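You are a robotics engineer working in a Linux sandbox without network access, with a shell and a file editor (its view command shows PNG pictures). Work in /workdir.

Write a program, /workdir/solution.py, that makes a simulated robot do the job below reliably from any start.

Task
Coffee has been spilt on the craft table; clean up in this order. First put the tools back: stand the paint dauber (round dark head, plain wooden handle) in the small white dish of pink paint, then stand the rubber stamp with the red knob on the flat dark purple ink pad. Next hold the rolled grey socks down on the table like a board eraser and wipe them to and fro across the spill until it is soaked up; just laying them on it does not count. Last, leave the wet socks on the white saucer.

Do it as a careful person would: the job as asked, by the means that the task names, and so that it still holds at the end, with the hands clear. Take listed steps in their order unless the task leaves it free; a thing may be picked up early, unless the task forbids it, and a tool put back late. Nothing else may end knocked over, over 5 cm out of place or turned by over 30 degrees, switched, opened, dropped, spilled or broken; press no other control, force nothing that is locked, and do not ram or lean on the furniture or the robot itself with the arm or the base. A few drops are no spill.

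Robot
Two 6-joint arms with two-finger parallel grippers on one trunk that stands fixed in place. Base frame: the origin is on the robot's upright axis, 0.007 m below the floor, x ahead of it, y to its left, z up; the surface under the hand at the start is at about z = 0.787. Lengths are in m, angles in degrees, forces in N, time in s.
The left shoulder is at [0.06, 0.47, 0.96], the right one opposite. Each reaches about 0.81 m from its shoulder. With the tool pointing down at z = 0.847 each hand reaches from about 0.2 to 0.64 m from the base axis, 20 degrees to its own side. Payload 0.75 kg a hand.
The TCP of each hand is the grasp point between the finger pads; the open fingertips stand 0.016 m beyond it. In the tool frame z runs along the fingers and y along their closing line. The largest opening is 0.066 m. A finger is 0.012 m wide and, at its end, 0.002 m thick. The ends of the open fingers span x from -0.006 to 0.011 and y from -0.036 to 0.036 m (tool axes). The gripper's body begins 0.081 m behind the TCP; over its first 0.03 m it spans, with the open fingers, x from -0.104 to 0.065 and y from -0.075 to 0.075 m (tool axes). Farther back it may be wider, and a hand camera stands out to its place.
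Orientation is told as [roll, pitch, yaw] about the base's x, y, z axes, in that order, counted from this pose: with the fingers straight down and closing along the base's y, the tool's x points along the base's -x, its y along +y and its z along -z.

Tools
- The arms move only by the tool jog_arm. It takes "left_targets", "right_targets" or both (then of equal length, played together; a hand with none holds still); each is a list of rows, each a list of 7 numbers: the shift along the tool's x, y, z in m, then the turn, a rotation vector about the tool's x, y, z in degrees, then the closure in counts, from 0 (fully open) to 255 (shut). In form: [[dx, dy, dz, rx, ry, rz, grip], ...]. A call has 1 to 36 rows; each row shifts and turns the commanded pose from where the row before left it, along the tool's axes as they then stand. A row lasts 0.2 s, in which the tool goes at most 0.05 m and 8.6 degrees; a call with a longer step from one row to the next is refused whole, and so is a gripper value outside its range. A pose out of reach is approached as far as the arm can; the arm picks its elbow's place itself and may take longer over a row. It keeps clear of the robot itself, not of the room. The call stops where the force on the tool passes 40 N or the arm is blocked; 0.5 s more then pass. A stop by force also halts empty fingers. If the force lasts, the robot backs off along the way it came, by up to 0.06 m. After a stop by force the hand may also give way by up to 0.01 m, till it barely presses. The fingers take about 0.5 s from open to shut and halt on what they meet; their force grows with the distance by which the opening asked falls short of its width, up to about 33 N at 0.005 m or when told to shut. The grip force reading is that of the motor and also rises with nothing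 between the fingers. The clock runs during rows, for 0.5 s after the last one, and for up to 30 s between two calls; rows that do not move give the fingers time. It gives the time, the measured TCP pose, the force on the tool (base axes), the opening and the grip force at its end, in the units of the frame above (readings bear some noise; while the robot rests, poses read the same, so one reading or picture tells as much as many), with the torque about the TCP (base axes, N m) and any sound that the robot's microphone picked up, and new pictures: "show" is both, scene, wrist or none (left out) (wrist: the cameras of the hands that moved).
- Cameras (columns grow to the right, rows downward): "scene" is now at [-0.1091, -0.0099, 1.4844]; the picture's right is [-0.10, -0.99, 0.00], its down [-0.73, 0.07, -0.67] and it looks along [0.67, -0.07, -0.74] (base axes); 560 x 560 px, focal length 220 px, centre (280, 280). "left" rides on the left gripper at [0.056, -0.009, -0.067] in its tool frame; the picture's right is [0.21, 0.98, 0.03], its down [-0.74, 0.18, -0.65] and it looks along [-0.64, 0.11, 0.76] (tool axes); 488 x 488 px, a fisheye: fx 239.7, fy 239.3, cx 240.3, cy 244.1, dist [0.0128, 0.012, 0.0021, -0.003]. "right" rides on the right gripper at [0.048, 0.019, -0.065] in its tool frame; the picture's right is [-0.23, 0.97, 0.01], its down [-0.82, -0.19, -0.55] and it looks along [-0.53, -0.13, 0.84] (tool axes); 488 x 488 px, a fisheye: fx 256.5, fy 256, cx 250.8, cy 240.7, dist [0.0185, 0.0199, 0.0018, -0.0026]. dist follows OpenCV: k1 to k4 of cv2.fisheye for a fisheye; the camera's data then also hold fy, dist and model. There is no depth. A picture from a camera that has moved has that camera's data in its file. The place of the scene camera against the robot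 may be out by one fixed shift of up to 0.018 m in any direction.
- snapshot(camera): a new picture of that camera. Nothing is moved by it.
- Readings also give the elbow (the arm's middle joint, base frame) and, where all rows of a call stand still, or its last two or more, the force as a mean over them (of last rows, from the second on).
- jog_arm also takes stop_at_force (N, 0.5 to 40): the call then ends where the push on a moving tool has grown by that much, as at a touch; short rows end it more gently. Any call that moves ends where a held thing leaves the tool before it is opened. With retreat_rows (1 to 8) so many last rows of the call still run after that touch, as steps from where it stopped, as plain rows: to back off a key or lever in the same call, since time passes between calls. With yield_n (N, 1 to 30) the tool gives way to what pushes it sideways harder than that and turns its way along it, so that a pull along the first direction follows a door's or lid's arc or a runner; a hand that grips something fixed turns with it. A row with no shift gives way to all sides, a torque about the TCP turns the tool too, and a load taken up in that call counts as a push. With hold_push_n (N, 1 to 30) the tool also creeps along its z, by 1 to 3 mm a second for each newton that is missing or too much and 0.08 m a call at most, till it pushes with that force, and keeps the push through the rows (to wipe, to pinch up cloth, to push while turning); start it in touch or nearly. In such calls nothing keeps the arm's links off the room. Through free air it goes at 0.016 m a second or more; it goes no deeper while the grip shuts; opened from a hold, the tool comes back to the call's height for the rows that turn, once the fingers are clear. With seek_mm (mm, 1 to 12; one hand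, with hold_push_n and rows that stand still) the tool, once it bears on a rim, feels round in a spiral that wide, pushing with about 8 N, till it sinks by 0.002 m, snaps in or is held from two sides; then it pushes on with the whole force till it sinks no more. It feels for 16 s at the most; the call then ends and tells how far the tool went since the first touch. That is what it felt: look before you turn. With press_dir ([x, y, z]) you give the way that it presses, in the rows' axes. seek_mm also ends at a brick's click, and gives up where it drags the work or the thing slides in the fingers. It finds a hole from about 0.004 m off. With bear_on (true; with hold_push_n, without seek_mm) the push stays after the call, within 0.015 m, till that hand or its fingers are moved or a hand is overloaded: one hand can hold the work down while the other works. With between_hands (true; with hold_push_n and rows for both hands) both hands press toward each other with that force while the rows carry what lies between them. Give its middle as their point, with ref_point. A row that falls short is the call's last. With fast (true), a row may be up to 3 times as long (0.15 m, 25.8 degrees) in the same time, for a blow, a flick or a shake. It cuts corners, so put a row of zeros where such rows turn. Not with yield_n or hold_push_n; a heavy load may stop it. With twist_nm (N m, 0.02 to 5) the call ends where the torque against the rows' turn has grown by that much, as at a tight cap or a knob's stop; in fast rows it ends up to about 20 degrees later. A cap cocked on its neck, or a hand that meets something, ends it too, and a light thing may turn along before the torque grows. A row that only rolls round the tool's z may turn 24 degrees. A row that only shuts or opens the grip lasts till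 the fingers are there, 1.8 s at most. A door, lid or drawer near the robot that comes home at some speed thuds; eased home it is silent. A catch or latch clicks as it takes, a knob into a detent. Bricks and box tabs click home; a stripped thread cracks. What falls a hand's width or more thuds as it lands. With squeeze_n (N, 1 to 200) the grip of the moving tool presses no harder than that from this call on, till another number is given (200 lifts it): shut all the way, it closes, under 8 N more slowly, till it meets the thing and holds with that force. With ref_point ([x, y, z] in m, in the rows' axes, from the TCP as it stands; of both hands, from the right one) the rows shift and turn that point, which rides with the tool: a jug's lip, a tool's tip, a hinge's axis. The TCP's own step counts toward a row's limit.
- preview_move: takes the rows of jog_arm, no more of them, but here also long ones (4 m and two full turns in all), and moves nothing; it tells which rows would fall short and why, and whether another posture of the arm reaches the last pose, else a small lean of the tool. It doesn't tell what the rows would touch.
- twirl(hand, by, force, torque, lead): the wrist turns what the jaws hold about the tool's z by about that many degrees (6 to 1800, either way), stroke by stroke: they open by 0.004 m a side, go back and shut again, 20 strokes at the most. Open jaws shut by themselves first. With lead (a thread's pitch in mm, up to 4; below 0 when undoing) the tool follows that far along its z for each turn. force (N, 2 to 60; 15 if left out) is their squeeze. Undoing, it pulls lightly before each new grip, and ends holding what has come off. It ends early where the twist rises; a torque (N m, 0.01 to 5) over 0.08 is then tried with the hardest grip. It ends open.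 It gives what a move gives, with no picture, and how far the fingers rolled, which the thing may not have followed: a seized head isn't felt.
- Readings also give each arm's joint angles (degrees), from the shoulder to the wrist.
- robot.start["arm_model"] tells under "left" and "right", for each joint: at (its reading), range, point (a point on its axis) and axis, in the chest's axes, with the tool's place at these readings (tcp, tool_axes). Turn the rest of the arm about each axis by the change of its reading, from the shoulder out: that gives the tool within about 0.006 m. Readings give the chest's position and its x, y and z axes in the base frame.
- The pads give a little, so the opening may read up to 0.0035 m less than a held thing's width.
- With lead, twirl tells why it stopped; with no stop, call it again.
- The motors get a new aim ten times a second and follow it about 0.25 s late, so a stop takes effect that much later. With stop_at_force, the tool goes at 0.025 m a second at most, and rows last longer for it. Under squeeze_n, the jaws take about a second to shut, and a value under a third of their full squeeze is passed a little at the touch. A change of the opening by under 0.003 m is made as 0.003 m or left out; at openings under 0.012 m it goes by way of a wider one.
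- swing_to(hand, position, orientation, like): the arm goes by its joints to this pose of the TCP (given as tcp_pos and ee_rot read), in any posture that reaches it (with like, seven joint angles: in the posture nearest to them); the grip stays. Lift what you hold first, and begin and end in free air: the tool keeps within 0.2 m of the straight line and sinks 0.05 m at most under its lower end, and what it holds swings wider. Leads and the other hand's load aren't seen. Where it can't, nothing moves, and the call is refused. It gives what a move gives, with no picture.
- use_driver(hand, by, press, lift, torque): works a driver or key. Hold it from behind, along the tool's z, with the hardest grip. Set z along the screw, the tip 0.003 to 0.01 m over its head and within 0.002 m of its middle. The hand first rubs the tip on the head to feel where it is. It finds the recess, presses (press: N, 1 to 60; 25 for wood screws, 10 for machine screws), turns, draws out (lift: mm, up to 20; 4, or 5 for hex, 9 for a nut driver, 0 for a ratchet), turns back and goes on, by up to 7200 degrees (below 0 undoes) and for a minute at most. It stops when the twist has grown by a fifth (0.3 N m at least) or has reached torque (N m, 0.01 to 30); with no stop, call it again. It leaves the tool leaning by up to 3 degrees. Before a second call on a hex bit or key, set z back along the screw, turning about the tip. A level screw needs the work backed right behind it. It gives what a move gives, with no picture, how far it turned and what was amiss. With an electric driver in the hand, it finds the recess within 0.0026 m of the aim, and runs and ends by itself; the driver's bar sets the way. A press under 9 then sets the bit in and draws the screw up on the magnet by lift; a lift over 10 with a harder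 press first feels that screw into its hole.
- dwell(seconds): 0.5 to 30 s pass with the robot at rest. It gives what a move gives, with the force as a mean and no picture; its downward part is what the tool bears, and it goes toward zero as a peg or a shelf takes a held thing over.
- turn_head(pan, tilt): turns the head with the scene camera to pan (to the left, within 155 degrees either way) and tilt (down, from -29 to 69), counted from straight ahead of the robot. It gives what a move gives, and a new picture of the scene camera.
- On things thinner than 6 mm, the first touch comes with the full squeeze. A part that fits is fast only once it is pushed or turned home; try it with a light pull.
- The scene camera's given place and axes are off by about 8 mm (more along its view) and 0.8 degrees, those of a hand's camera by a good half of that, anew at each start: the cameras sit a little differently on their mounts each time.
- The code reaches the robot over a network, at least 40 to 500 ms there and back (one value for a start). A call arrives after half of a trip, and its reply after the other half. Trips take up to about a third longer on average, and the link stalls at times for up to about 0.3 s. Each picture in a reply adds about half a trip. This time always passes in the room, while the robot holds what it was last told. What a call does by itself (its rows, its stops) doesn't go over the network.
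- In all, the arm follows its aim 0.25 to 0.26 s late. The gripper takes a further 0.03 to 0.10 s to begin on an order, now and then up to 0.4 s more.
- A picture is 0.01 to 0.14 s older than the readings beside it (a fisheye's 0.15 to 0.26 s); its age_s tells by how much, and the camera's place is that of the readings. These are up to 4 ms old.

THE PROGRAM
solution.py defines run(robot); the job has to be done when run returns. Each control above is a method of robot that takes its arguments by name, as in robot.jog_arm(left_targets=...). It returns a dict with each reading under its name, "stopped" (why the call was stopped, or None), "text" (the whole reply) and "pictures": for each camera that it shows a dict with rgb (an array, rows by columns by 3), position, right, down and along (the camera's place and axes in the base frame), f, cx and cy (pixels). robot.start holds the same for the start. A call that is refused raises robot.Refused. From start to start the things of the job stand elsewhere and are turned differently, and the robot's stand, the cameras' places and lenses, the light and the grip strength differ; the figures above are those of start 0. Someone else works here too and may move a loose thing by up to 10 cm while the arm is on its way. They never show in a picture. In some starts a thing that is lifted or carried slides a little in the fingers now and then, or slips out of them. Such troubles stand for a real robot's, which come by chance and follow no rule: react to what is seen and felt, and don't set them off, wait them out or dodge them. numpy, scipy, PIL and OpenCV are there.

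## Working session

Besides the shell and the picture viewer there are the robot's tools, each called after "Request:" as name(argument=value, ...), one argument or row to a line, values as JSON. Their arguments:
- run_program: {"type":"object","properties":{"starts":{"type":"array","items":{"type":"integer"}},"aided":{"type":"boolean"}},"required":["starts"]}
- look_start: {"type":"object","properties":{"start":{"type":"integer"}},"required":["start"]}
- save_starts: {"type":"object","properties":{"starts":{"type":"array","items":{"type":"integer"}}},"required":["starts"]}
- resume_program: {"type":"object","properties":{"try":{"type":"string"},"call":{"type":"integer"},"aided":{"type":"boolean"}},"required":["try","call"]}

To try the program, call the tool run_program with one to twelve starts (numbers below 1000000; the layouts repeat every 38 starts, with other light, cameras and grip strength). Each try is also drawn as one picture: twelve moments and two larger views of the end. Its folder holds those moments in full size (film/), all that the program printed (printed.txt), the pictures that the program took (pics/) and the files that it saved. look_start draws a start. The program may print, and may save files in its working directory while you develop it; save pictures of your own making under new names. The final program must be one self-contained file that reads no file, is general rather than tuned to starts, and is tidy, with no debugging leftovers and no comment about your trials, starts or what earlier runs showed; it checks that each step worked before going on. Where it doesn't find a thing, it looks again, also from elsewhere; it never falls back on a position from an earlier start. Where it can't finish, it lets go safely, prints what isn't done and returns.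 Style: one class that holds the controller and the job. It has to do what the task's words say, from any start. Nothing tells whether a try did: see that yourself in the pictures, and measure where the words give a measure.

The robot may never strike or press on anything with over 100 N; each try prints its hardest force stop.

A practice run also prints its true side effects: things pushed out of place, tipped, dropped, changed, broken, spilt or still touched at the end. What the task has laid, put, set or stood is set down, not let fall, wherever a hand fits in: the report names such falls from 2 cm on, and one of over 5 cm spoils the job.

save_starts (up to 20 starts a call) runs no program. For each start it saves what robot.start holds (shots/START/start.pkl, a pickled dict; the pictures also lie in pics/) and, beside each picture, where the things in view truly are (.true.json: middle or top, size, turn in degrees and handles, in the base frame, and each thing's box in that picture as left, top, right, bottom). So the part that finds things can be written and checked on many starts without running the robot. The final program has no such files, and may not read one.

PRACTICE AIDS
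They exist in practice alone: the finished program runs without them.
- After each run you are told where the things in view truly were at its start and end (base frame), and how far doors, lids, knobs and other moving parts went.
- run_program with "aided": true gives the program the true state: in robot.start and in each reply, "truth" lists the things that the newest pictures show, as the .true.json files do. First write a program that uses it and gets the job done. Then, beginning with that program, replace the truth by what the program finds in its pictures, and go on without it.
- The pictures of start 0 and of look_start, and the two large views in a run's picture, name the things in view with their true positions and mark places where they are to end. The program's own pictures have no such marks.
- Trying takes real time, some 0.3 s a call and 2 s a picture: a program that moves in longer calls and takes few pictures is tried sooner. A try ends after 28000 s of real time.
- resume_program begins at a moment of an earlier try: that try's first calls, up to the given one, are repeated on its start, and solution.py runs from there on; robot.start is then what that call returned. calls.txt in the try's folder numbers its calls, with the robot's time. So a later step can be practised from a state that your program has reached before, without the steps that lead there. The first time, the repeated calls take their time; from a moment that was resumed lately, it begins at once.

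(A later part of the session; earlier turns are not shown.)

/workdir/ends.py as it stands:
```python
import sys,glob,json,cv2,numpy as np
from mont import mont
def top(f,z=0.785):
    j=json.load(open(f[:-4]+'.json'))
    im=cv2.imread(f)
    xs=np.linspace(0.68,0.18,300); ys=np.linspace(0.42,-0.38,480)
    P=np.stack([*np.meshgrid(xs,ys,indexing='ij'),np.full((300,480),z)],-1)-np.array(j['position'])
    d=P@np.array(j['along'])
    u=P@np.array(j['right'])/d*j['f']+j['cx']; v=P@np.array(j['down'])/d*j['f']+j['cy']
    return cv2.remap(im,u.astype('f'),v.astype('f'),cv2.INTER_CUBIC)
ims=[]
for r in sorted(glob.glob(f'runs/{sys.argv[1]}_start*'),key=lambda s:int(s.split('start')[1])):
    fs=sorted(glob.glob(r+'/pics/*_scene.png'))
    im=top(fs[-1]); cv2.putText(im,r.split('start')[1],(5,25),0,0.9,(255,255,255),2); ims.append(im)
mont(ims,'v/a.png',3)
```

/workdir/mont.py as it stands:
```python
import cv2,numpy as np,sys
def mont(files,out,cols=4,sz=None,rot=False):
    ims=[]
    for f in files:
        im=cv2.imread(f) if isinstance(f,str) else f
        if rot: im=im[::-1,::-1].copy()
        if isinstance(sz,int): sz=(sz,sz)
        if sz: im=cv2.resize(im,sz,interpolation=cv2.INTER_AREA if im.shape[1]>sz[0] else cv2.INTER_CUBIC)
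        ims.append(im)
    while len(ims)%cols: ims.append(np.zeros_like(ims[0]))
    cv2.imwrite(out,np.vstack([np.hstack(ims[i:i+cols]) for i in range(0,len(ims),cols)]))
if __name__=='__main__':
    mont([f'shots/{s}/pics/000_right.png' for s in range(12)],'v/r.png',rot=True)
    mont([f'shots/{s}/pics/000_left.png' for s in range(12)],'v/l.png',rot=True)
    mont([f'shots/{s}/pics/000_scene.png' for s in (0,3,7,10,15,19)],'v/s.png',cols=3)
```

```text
truly, at the end (base frame, m): paint dauber middle [0.545, 0.005, 0.823], turned -176.0 degrees; dish of pink paint middle [0.548, 0.011, 0.787], turned -99.0 degrees; rubber stamp middle [0.467, 0.145, 0.826], turned 101.0 degrees; ink pad middle [0.462, 0.143, 0.782], turned 96.0 degrees; rolled socks middle [0.337, 0.231, 0.81], turned -129.0 degrees; saucer middle [0.332, 0.226, 0.785], turned -79.0 degrees; plywood door sign middle [0.356, 0.622, 0.781], turned -88.0 degrees; label maker clear button middle [0.529, -0.425, 0.814], slid to -0.0 (shut 0.0, open 0.003); badge blank with its print middle [0.503, 0.446, 0.777], turned 91.0 degrees; label maker z key middle [0.531, -0.385, 0.814], slid to -0.0 (shut 0.0, open 0.003); label maker x key middle [0.541, -0.4, 0.814], slid to -0.0 (shut 0.0, open 0.003); label maker c key middle [0.551, -0.415, 0.814], slid to -0.0 (shut 0.0, open 0.003); yarn ball middle [0.51, -0.613, 0.81], turned -25.0 degrees; label maker v key middle [0.561, -0.43, 0.814], slid to -0.0 (shut 0.0, open 0.003); label maker s key middle [0.554, -0.381, 0.814], slid to -0.0 (shut 0.0, open 0.003); label maker b key middle [0.571, -0.445, 0.814], slid to -0.0 (shut 0.0, open 0.003)
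truly, parts that move: label maker q key slides from 0 (shut) to 3 (open) mm: -0 at the start, -0 to -0 on the way, -0 at the end; label maker a key slides from 0 (shut) to 3 (open) mm: -0 at the start, -0 to -0 on the way, -0 at the end; label maker z key slides from 0 (shut) to 3 (open) mm: -0 at the start, -0 to -0 on the way, -0 at the end; label maker w key slides from 0 (shut) to 3 (open) mm: -0 at the start, -0 to -0 on the way, -0 at the end; label maker s key slides from 0 (shut) to 3 (open) mm: -0 at the start, -0 to -0 on the way, -0 at the end; label maker power switch slides from 0 (shut) to 14 (open) mm: 0 at the start, 0 to 0 on the way, 0 at the end; label maker e key slides from 0 (shut) to 3 (open) mm: -0 at the start, -0 to -0 on the way, -0 at the end; label maker clear button slides from 0 (shut) to 3 (open) mm: -0 at the start, -0 to -0 on the way, -0 at the end
Done.

start 995: the program ran to its end; ended at 294 s after 141 calls; force stops 0; side effects: none; picture: runs/028_start995/film.png
truly, at the start (base frame, m): paint dauber middle [0.531, -0.057, 0.82], turned 12.0 degrees; dish of pink paint middle [0.493, 0.128, 0.79], turned -180.0 degrees; rubber stamp middle [0.493, 0.006, 0.814], turned -97.0 degrees; ink pad middle [0.426, 0.258, 0.785], turned 76.0 degrees; rolled socks middle [0.337, -0.341, 0.803], turned -148.0 degrees; saucer middle [0.292, 0.3, 0.787], turned 27.0 degrees; gift card middle [0.43, -0.66, 0.778], turned -88.0 degrees; gift card middle [0.443, -0.82, 0.778], turned -83.0 degrees; rubber stamp middle [0.596, -0.727, 0.814], turned -85.0 degrees; yarn ball middle [0.589, -0.527, 0.813], turned 30.0 degrees; ticket in a laminating pouch middle [0.537, 0.302, 0.778], turned -175.0 degrees; knitting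 mill yarn guide middle [0.733, -0.628, 0.96], slid to 0.0 (shut 0.0, open 0.014); craft table top right drawer middle [0.643, -0.688, 0.639], slid to 0.0 (shut 0.0, open 0.518); badge blank with its print middle [0.534, 0.429, 0.78], turned 100.0 degrees; label maker l key middle [0.545, -0.316, 0.816], slid to -0.0 (shut 0.0, open 0.003)
truly, at the end (base frame, m): paint dauber middle [0.489, 0.123, 0.825], turned 69.0 degrees; dish of pink paint middle [0.493, 0.128, 0.79], turned -180.0 degrees; rubber stamp middle [0.427, 0.252, 0.829], turned -142.0 degrees; ink pad middle [0.427, 0.257, 0.785], turned 76.0 degrees; rolled socks middle [0.29, 0.305, 0.815], turned 49.0 degrees; saucer middle [0.292, 0.3, 0.787], turned 27.0 degrees; badge blank with its print middle [0.487, 0.586, 0.78], turned -124.0 degrees; badge blank with its print middle [0.534, 0.429, 0.78], turned 100.0 degrees; label maker print button middle [0.501, -0.292, 0.816], slid to -0.0 (shut 0.0, open 0.003); gift card middle [0.43, -0.66, 0.778], turned -88.0 degrees; plywood door sign middle [0.318, 0.715, 0.784], turned -85.0 degrees; yarn ball middle [0.589, -0.527, 0.813], turned 30.0 degrees; badge blank with its print middle [0.591, 0.491, 0.78], turned 146.0 degrees; coaster with a transfer middle [0.481, 0.689, 0.78], turned -83.0 degrees; ticket in a laminating pouch middle [0.537, 0.302, 0.778], turned -175.0 degrees; label maker v key middle [0.527, -0.234, 0.816], slid to -0.0 (shut 0.0, open 0.003)
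truly, parts that move: knitting mill yarn guide slides from 0 (shut) to 14 (open) mm: 0 at the start, 0 to 0 on the way, 0 at the end; craft table top right drawer slides from 0 (shut) to 518 (open) mm: 0 at the start, 0 to 0 on the way, 0 at the end; label maker l key slides from 0 (shut) to 3 (open) mm: -0 at the start, -0 to -0 on the way, -0 at the end; label maker print button slides from 0 (shut) to 3 (open) mm: -0 at the start, -0 to -0 on the way, -0 at the end; label maker m key slides from 0 (shut) to 3 (open) mm: -0 at the start, -0 to -0 on the way, -0 at the end; label maker k key slides from 0 (shut) to 3 (open) mm: -0 at the start, -0 to -0 on the way, -0 at the end; label maker n key slides from 0 (shut) to 3 (open) mm: -0 at the start, -0 to -0 on the way, -0 at the end; label maker j key slides from 0 (shut) to 3 (open) mm: -0 at the start, -0 to -0 on the way, -0 at the end
Done.

start 996: the program ran to its end; ended at 286 s after 113 calls; force stops 0; side effects: none; picture: runs/028_start996/film.png
truly, at the start (base frame, m): paint dauber middle [0.537, -0.087, 0.824], turned 172.0 degrees; dish of pink paint middle [0.469, 0.026, 0.794], turned 156.0 degrees; rubber stamp middle [0.439, -0.227, 0.818], turned 79.0 degrees; ink pad middle [0.466, 0.151, 0.789], turned 75.0 degrees; rolled socks middle [0.264, -0.301, 0.807], turned -157.0 degrees; saucer middle [0.328, 0.158, 0.791], turned -17.0 degrees; ticket in a laminating pouch middle [0.577, 0.162, 0.782], turned 175.0 degrees; badge blank with its print middle [0.599, 0.277, 0.784], turned 79.0 degrees; label maker q key middle [0.479, -0.36, 0.82], slid to -0.0 (shut 0.0, open 0.003); label maker a key middle [0.468, -0.38, 0.82], slid to -0.0 (shut 0.0, open 0.003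); label maker power switch middle [0.519, -0.335, 0.824], slid to 0.0 (shut 0.0, open 0.014); label maker w key middle [0.49, -0.374, 0.82], slid to -0.0 (shut 0.0, open 0.003); label maker z key middle [0.457, -0.4, 0.82], slid to -0.0 (shut 0.0, open 0.003); label maker s key middle [0.479, -0.394, 0.82], slid to -0.0 (shut 0.0, open 0.003); label maker e key middle [0.501, -0.388, 0.82], slid to -0.0 (shut 0.0, open 0.003); label maker x key middle [0.468, -0.414, 0.82], slid to -0.0 (shut 0.0, open 0.003)
truly, at the end (base frame, m): paint dauber middle [0.466, 0.028, 0.829], turned -175.0 degrees; dish of pink paint middle [0.469, 0.026, 0.794], turned 156.0 degrees; rubber stamp middle [0.467, 0.147, 0.833], turned 137.0 degrees; ink pad middle [0.466, 0.15, 0.789], turned 76.0 degrees; rolled socks middle [0.324, 0.163, 0.819], turned 156.0 degrees; saucer middle [0.328, 0.159, 0.791], turned -18.0 degrees; label maker clear button middle [0.458, -0.44, 0.82], slid to -0.0 (shut 0.0, open 0.003); label maker z key middle [0.457, -0.4, 0.82], slid to -0.0 (shut 0.0, open 0.003); label maker x key middle [0.468, -0.414, 0.82], slid to -0.0 (shut 0.0, open 0.003); label maker c key middle [0.479, -0.428, 0.82], slid to -0.0 (shut 0.0, open 0.003); label maker v key middle [0.49, -0.442, 0.82], slid to -0.0 (shut 0.0, open 0.003); label maker s key middle [0.479, -0.394, 0.82], slid to -0.0 (shut 0.0, open 0.003); label maker b key middle [0.501, -0.456, 0.82], slid to -0.0 (shut 0.0, open 0.003); label maker d key middle [0.49, -0.408, 0.82], slid to -0.0 (shut 0.0, open 0.003); label maker f key middle [0.501, -0.422, 0.82], slid to -0.0 (shut 0.0, open 0.003); label maker print button middle [0.508, -0.503, 0.82], slid to -0.0 (shut 0.0, open 0.003)
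truly, parts that move: label maker q key slides from 0 (shut) to 3 (open) mm: -0 at the start, -0 to -0 on the way, -0 at the end; label maker a key slides from 0 (shut) to 3 (open) mm: -0 at the start, -0 to -0 on the way, -0 at the end; label maker power switch slides from 0 (shut) to 14 (open) mm: 0 at the start, 0 to 0 on the way, 0 at the end; label maker w key slides from 0 (shut) to 3 (open) mm: -0 at the start, -0 to -0 on the way, -0 at the end; label maker z key slides from 0 (shut) to 3 (open) mm: -0 at the start, -0 to -0 on the way, -0 at the end; label maker s key slides from 0 (shut) to 3 (open) mm: -0 at the start, -0 to -0 on the way, -0 at the end; label maker e key slides from 0 (shut) to 3 (open) mm: -0 at the start, -0 to -0 on the way, -0 at the end; label maker x key slides from 0 (shut) to 3 (open) mm: -0 at the start, -0 to -0 on the way, -0 at the end
Done.

start 997: the program ran to its end; ended at 298 s after 136 calls; force stops 0; side effects: none; picture: runs/028_start997/film.png
truly, at the start (base frame, m): paint dauber middle [0.554, -0.045, 0.813], turned 180.0 degrees; dish of pink paint middle [0.527, 0.047, 0.782], turned 112.0 degrees; rubber stamp middle [0.602, -0.097, 0.806], turned -148.0 degrees; ink pad middle [0.479, 0.18, 0.778], turned 100.0 degrees; rolled socks middle [0.496, -0.356, 0.795], turned 7.0 degrees; saucer middle [0.329, 0.277, 0.78], turned 176.0 degrees; ticket in a laminating pouch middle [0.574, 0.217, 0.771], turned -176.0 degrees; badge blank with its print middle [0.533, 0.324, 0.773], turned 144.0 degrees; label maker clear button middle [0.582, -0.304, 0.809], slid to -0.0 (shut 0.0, open 0.003)
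truly, at the end (base frame, m): paint dauber middle [0.521, 0.044, 0.818], turned -159.0 degrees; dish of pink paint middle [0.527, 0.047, 0.782], turned 112.0 degrees; rubber stamp middle [0.485, 0.183, 0.821], turned -103.0 degrees; ink pad middle [0.479, 0.18, 0.778], turned 100.0 degrees; rolled socks middle [0.326, 0.278, 0.807], turned 34.0 degrees; saucer middle [0.33, 0.276, 0.78], turned 176.0 degrees; plywood door sign middle [0.36, 0.634, 0.776], turned -86.0 degrees; badge blank with its print middle [0.557, 0.439, 0.773], turned 164.0 degrees; coaster with a transfer middle [0.522, 0.605, 0.772], turned -83.0 degrees; badge blank with its print middle [0.533, 0.324, 0.773], turned 144.0 degrees; label maker print button middle [0.594, -0.383, 0.809], slid to -0.0 (shut 0.0, open 0.003); label maker m key middle [0.617, -0.375, 0.809], slid to -0.0 (shut 0.0, open 0.003); label maker n key middle [0.615, -0.357, 0.809], slid to -0.0 (shut 0.0, open 0.003); badge blank with its print middle [0.611, 0.51, 0.773], turned 167.0 degrees; label maker b key middle [0.612, -0.339, 0.809], slid to -0.0 (shut 0.0, open 0.003); label maker v key middle [0.609, -0.321, 0.809], slid to -0.0 (shut 0.0, open 0.003)
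truly, parts that move: label maker clear button slides from 0 (shut) to 3 (open) mm: -0 at the start, -0 to -0 on the way, -0 at the end; heat press heat dial turns from 0 (shut) to 120 (open) degrees: 0 at the start, 0 to 0 on the way, 0 at the end; label maker z key slides from 0 (shut) to 3 (open) mm: -0 at the start, -0 to -0 on the way, -0 at the end; label maker a key slides from 0 (shut) to 3 (open) mm: -0 at the start, -0 to -0 on the way, -0 at the end; label maker q key slides from 0 (shut) to 3 (open) mm: -0 at the start, -0 to -0 on the way, -0 at the end; label maker x key slides from 0 (shut) to 3 (open) mm: -0 at the start, -0 to -0 on the way, -0 at the end; label maker s key slides from 0 (shut) to 3 (open) mm: -0 at the start, -0 to -0 on the way, -0 at the end; label maker w key slides from 0 (shut) to 3 (open) mm: -0 at the start, -0 to -0 on the way, -0 at the end
Done.

start 998: the program ran to its end; ended at 226 s after 90 calls; force stops 0; side effects: none; picture: runs/028_start998/film.png
truly, at the start (base frame, m): paint dauber middle [0.469, -0.332, 0.831], turned 105.0 degrees; dish of pink paint middle [0.498, -0.223, 0.801], turned -112.0 degrees; rubber stamp middle [0.408, -0.407, 0.825], turned 63.0 degrees; ink pad middle [0.48, -0.076, 0.797], turned 79.0 degrees; rolled socks middle [0.272, -0.655, 0.814], turned -114.0 degrees; saucer middle [0.348, 0.011, 0.799], turned -84.0 degrees; label maker z key middle [0.44, -0.538, 0.828], slid to -0.0 (shut 0.0, open 0.003); label maker a key middle [0.46, -0.526, 0.828], slid to -0.0 (shut 0.0, open 0.003); label maker q key middle [0.479, -0.513, 0.828], slid to -0.0 (shut 0.0, open 0.003); label maker x key middle [0.443, -0.556, 0.828], slid to -0.0 (shut 0.0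, open 0.003); label maker s key middle [0.463, -0.544, 0.828], slid to -0.0 (shut 0.0, open 0.003); label maker w key middle [0.482, -0.531, 0.828], slid to -0.0 (shut 0.0, open 0.003); label maker d key middle [0.466, -0.561, 0.828], slid to -0.0 (shut 0.0, open 0.003); label maker e key middle [0.485, -0.549, 0.828], slid to -0.0 (shut 0.0, open 0.003); label maker power switch middle [0.526, -0.511, 0.831], slid to 0.0 (shut 0.0, open 0.014); label maker r key middle [0.488, -0.567, 0.828], slid to -0.0 (shut 0.0, open 0.003)
truly, at the end (base frame, m): paint dauber middle [0.504, -0.224, 0.837], turned 133.0 degrees; dish of pink paint middle [0.498, -0.223, 0.801], turned -112.0 degrees; rubber stamp middle [0.488, -0.072, 0.841], turned 97.0 degrees; ink pad middle [0.481, -0.074, 0.797], turned 79.0 degrees; rolled socks middle [0.352, 0.017, 0.824], turned -35.0 degrees; saucer middle [0.348, 0.012, 0.799], turned -84.0 degrees; label maker z key middle [0.44, -0.538, 0.828], slid to -0.0 (shut 0.0, open 0.003); label maker clear button middle [0.422, -0.575, 0.828], slid to -0.0 (shut 0.0, open 0.003); label maker a key middle [0.46, -0.526, 0.828], slid to -0.0 (shut 0.0, open 0.003); label maker x key middle [0.443, -0.556, 0.828], slid to -0.0 (shut 0.0, open 0.003); label maker s key middle [0.463, -0.544, 0.828], slid to -0.0 (shut 0.0, open 0.003); label maker q key middle [0.479, -0.513, 0.828], slid to -0.0 (shut 0.0, open 0.003); label maker c key middle [0.447, -0.574, 0.828], slid to -0.0 (shut 0.0, open 0.003); label maker w key middle [0.482, -0.531, 0.828], slid to -0.0 (shut 0.0, open 0.003); label maker d key middle [0.466, -0.561, 0.828], slid to -0.0 (shut 0.0, open 0.003); plywood door sign middle [0.431, 0.398, 0.795], turned -96.0 degrees
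truly, parts that move: label maker z key slides from 0 (shut) to 3 (open) mm: -0 at the start, -0 to -0 on the way, -0 at the end; label maker a key slides from 0 (shut) to 3 (open) mm: -0 at the start, -0 to -0 on the way, -0 at the end; label maker q key slides from 0 (shut) to 3 (open) mm: -0 at the start, -0 to -0 on the way, -0 at the end; label maker x key slides from 0 (shut) to 3 (open) mm: -0 at the start, -0 to -0 on the way, -0 at the end; label maker s key slides from 0 (shut) to 3 (open) mm: -0 at the start, -0 to -0 on the way, -0 at the end; label maker w key slides from 0 (shut) to 3 (open) mm: -0 at the start, -0 to -0 on the way, -0 at the end; label maker d key slides from 0 (shut) to 3 (open) mm: -0 at the start, -0 to -0 on the way, -0 at the end; label maker e key slides from 0 (shut) to 3 (open) mm: -0 at the start, -0 to -0 on the way, -0 at the end
Done.

start 999: the program ran to its end; ended at 296 s after 144 calls; force stops 0; side effects: none; picture: runs/028_start999/film.png
truly, at the start (base frame, m): paint dauber middle [0.48, -0.084, 0.818], turned 101.0 degrees; dish of pink paint middle [0.548, 0.104, 0.788], turned 128.0 degrees; rubber stamp middle [0.543, -0.001, 0.811], turned -39.0 degrees; ink pad middle [0.498, 0.262, 0.783], turned 95.0 degrees; rolled socks middle [0.429, -0.324, 0.8], turned 7.0 degrees; saucer middle [0.35, 0.23, 0.785], turned -80.0 degrees; label maker z key middle [0.512, -0.219, 0.814], slid to -0.0 (shut 0.0, open 0.003); label maker a key middle [0.529, -0.203, 0.814], slid to -0.0 (shut 0.0, open 0.003); label maker clear button middle [0.5, -0.258, 0.814], slid to -0.0 (shut 0.0, open 0.003); label maker x key middle [0.518, -0.236, 0.814], slid to -0.0 (shut 0.0, open 0.003);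 label maker q key middle [0.546, -0.188, 0.814], slid to -0.0 (shut 0.0, open 0.003); label maker s key middle [0.535, -0.22, 0.814], slid to -0.0 (shut 0.0, open 0.003); label maker c key middle [0.524, -0.253, 0.814], slid to -0.0 (shut 0.0, open 0.003); label maker w key middle [0.552, -0.205, 0.814], slid to -0.0 (shut 0.0, open 0.003); label maker d key middle [0.541, -0.237, 0.814], slid to -0.0 (shut 0.0, open 0.003); label maker e key middle [0.557, -0.222, 0.814], slid to -0.0 (shut 0.0, open 0.003)
truly, at the end (base frame, m): paint dauber middle [0.546, 0.103, 0.823], turned 162.0 degrees; dish of pink paint middle [0.548, 0.104, 0.788], turned 128.0 degrees; rubber stamp middle [0.496, 0.243, 0.827], turned -93.0 degrees; ink pad middle [0.498, 0.262, 0.783], turned 95.0 degrees; rolled socks middle [0.35, 0.223, 0.812], turned 53.0 degrees; saucer middle [0.352, 0.228, 0.785], turned -80.0 degrees; yarn ball middle [0.516, -0.549, 0.81], turned 22.0 degrees; gift card middle [0.339, -0.658, 0.776], turned -96.0 degrees; label maker print button middle [0.526, -0.333, 0.814], slid to -0.0 (shut 0.0, open 0.003); badge blank with its print middle [0.567, 0.505, 0.778], turned 98.0 degrees; label maker l key middle [0.576, -0.34, 0.814], slid to -0.0 (shut 0.0, open 0.003); label maker k key middle [0.57, -0.323, 0.814], slid to -0.0 (shut 0.0, open 0.003); plywood door sign middle [0.427, 0.719, 0.781], turned -94.0 degrees; label maker p key middle [0.599, -0.341, 0.814], slid to -0.0 (shut 0.0, open 0.003); knitting mill yarn guide middle [0.644, -0.67, 0.957], slid to 0.0 (shut 0.0, open 0.014); label maker o key middle [0.593, -0.324, 0.814], slid to -0.0 (shut 0.0, open 0.003)
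truly, parts that move: label maker z key slides from 0 (shut) to 3 (open) mm: -0 at the start, -0 to -0 on the way, -0 at the end; label maker a key slides from 0 (shut) to 3 (open) mm: -0 at the start, -0 to -0 on the way, -0 at the end; label maker clear button slides from 0 (shut) to 3 (open) mm: -0 at the start, -0 to -0 on the way, -0 at the end; label maker x key slides from 0 (shut) to 3 (open) mm: -0 at the start, -0 to -0 on the way, -0 at the end; label maker q key slides from 0 (shut) to 3 (open) mm: -0 at the start, -0 to -0 on the way, -0 at the end; label maker s key slides from 0 (shut) to 3 (open) mm: -0 at the start, -0 to -0 on the way, -0 at the end; label maker c key slides from 0 (shut) to 3 (open) mm: -0 at the start, -0 to -0 on the way, -0 at the end; label maker w key slides from 0 (shut) to 3 (open) mm: -0 at the start, -0 to -0 on the way, -0 at the end
Done.
```

```bash
cd /workdir && cmp solution.py solution_028.py && python ends.py 028 && ls v | head
```

```text
a.png
b.png
fallen.pkl
fits.pkl
l.png
r.png
s.png
socks.pkl
stats.pkl
```

View /workdir/v/a.png

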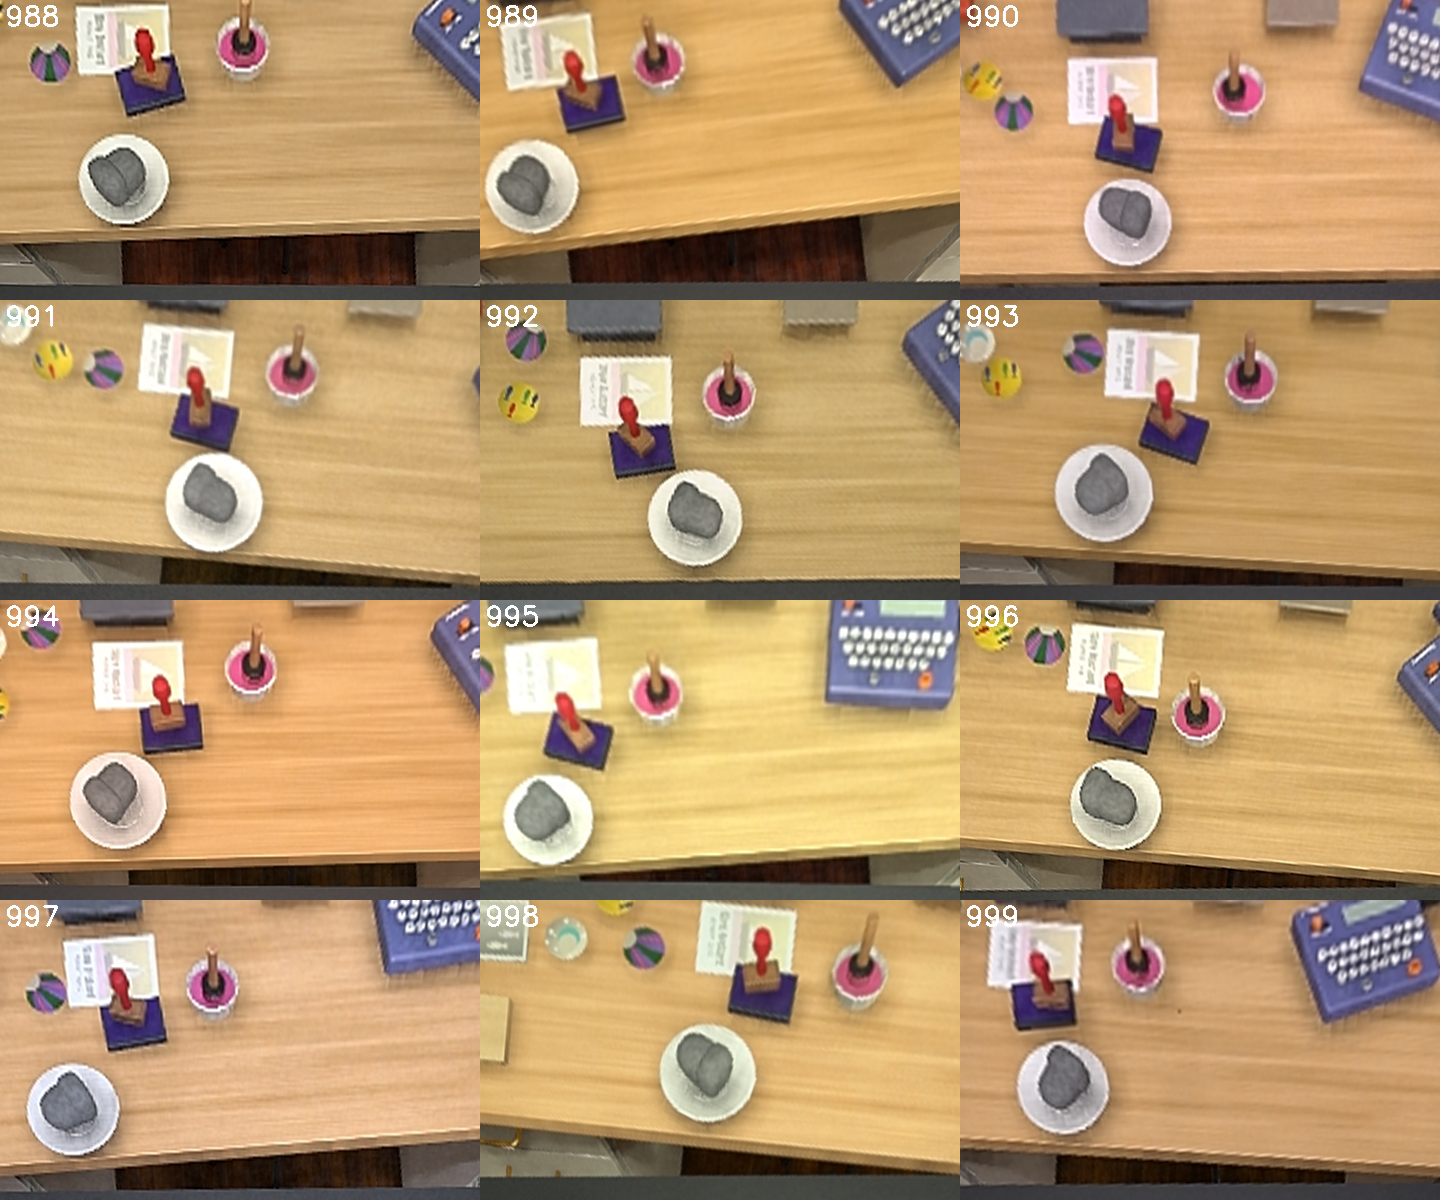

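```bash
cd /workdir && cat ends.py; cat share.py | head -60; ls -d */ ; ls runs 2>/dev/null | tail -15
```

```text
import sys,glob,json,cv2,numpy as np
from mont import mont
def top(f,z=0.785):
    j=json.load(open(f[:-4]+'.json'))
    im=cv2.imread(f)
    xs=np.linspace(0.68,0.18,300); ys=np.linspace(0.42,-0.38,480)
    P=np.stack([*np.meshgrid(xs,ys,indexing='ij'),np.full((300,480),z)],-1)-np.array(j['position'])
    d=P@np.array(j['along'])
    u=P@np.array(j['right'])/d*j['f']+j['cx']; v=P@np.array(j['down'])/d*j['f']+j['cy']
    return cv2.remap(im,u.astype('f'),v.astype('f'),cv2.INTER_CUBIC)
ims=[]
for r in sorted(glob.glob(f'runs/{sys.argv[1]}_start*'),key=lambda s:int(s.split('start')[1])):
    fs=sorted(glob.glob(r+'/pics/*_scene.png'))
    im=top(fs[-1]); cv2.putText(im,r.split('start')[1],(5,25),0,0.9,(255,255,255),2); ims.append(im)
mont(ims,'v/a.png',3)
import sys,glob,json,cv2,numpy as np
from mont import mont
def top(f,z=0.785):
    j=json.load(open(f[:-4]+'.json'))
    im=cv2.imread(f)
    xs=np.linspace(0.62,0.22,320); ys=np.linspace(0.22,-0.34,448)
    P=np.stack([*np.meshgrid(xs,ys,indexing='ij'),np.full((320,448),z)],-1)-np.array(j['position'])
    d=P@np.array(j['along'])
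    u=P@np.array(j['right'])/d*j['f']+j['cx']; v=P@np.array(j['down'])/d*j['f']+j['cy']
    return cv2.remap(im,u.astype('f'),v.astype('f'),cv2.INTER_CUBIC)
ims=[]
for s in sys.argv[2:]:
    r=f'runs/{sys.argv[1]}_start{s}'
    fs=sorted(glob.glob(r+'/pics/*_scene.png'))
    for f in (fs[1],fs[-2],fs[-1]):
        im=top(f); cv2.putText(im,s,(5,25),0,0.9,(255,255,255),2); ims.append(im)
mont(ims,'v/a.png',3)
pics/
runs/
shots/
src/
src_v1/
src_v2/
src_v3/
src_v4/
src_v5/
src_v6/
start0/
v/
026_start37
027_start27
027_start35
028_start988
028_start989
028_start990
028_start991
028_start992
028_start993
028_start994
028_start995
028_start996
028_start997
028_start998
028_start999
```

```bash
cd /workdir && ls runs/028_start999 runs/028_start999/film runs/028_start999/pics | head -150; cat runs/028_start999/printed.txt; head -70 runs/028_start999/calls.txt | cut -c1-200
```

```text
runs/028_start999:
calls.txt
film
film.png
pics
printed.txt
solution.py

runs/028_start999/film:
00_0s.png
01_23s.png
02_52s.png
03_74s.png
04_102s.png
05_124s.png
06_145s.png
07_179s.png
08_205s.png
09_236s.png
10_275s.png
11_296s.png

runs/028_start999/pics:
000_left.json
000_left.png
000_right.json
000_right.png
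000_scene.json
000_scene.png
004_scene.json
004_scene.png
005_right.json
005_right.png
005_scene.json
005_scene.png
008_left.json
008_left.png
008_scene.json
008_scene.png
009_left.json
009_left.png
010_left.json
010_left.png
013_left.json
013_left.png
015_left.json
015_left.png
015_scene.json
015_scene.png
030_left.json
030_left.png
033_scene.json
033_scene.png
034_left.json
034_left.png
034_scene.json
034_scene.png
035_left.json
035_left.png
036_left.json
036_left.png
039_left.json
039_left.png
041_left.json
041_left.png
041_scene.json
041_scene.png
057_left.json
057_left.png
060_scene.json
060_scene.png
061_right.json
061_right.png
061_scene.json
061_scene.png
062_right.json
062_right.png
063_right.json
063_right.png
067_scene.json
067_scene.png
092_scene.json
092_scene.png
093_scene.json
093_scene.png
109_scene.json
109_scene.png
110_right.json
110_right.png
110_scene.json
110_scene.png
124_right.json
124_right.png
126_scene.json
126_scene.png
127_left.json
127_left.png
127_scene.json
127_scene.png
128_left.json
128_left.png
129_left.json
129_left.png
132_scene.json
132_scene.png
150_scene.json
150_scene.png
151_left.json
151_left.png
151_scene.json
151_scene.png
163_left.json
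163_left.png
166_scene.json
166_scene.png
Done.
1 4.0 s jog_arm
2 7.6 s jog_arm
3 7.7 s snapshot
4 17.2 s jog_arm
5 22.6 s jog_arm
6 28.4 s jog_arm
7 31.2 s jog_arm
8 33.3 s jog_arm
9 38.5 s jog_arm
10 40.4 s jog_arm
11 41.9 s jog_arm
12 47.1 s jog_arm
13 49.0 s jog_arm
14 50.0 s jog_arm
15 51.0 s jog_arm
16 52.3 s jog_arm
17 53.3 s jog_arm
18 54.3 s jog_arm
19 55.3 s jog_arm
20 56.3 s jog_arm
21 57.3 s jog_arm
22 58.4 s jog_arm
23 59.2 s jog_arm
24 60.5 s jog_arm
25 63.1 s jog_arm
26 67.7 s jog_arm
27 67.8 s snapshot
28 74.2 s jog_arm
29 76.6 s jog_arm
30 78.7 s jog_arm
31 80.5 s jog_arm
32 82.4 s jog_arm
33 83.9 s jog_arm
34 89.9 s jog_arm
35 91.8 s jog_arm
36 92.8 s jog_arm
37 93.8 s jog_arm
38 94.8 s jog_arm
39 95.8 s jog_arm
40 96.8 s jog_arm
41 97.8 s jog_arm
42 98.8 s jog_arm
43 99.8 s jog_arm
44 100.8 s jog_arm
45 101.8 s jog_arm
46 102.6 s jog_arm
47 104.0 s jog_arm
48 106.5 s jog_arm
49 111.3 s jog_arm
50 111.4 s snapshot
51 117.4 s jog_arm
52 119.9 s jog_arm
53 122.0 s jog_arm
54 123.6 s jog_arm
55 125.6 s jog_arm
56 129.8 s jog_arm
57 131.0 s jog_arm
58 132.0 s jog_arm
59 133.0 s jog_arm
60 134.0 s jog_arm
61 135.0 s jog_arm
62 136.0 s jog_arm
63 137.0 s jog_arm
64 138.0 s jog_arm
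65 139.0 s jog_arm
66 140.0 s jog_arm
67 144.8 s jog_arm
68 149.6 s jog_arm
69 154.4 s jog_arm
70 159.3 s jog_arm
```

```bash
cd /workdir && python -c "
import cv2
from mont import mont
r='runs/028_start999/pics/'
ims=[cv2.imread(r+n+'.png') for n in ['035_left','036_left','039_left','041_left','057_left','163_left']]
mont(ims,'v/a.png',3)
"
```

```text
(no output)
```

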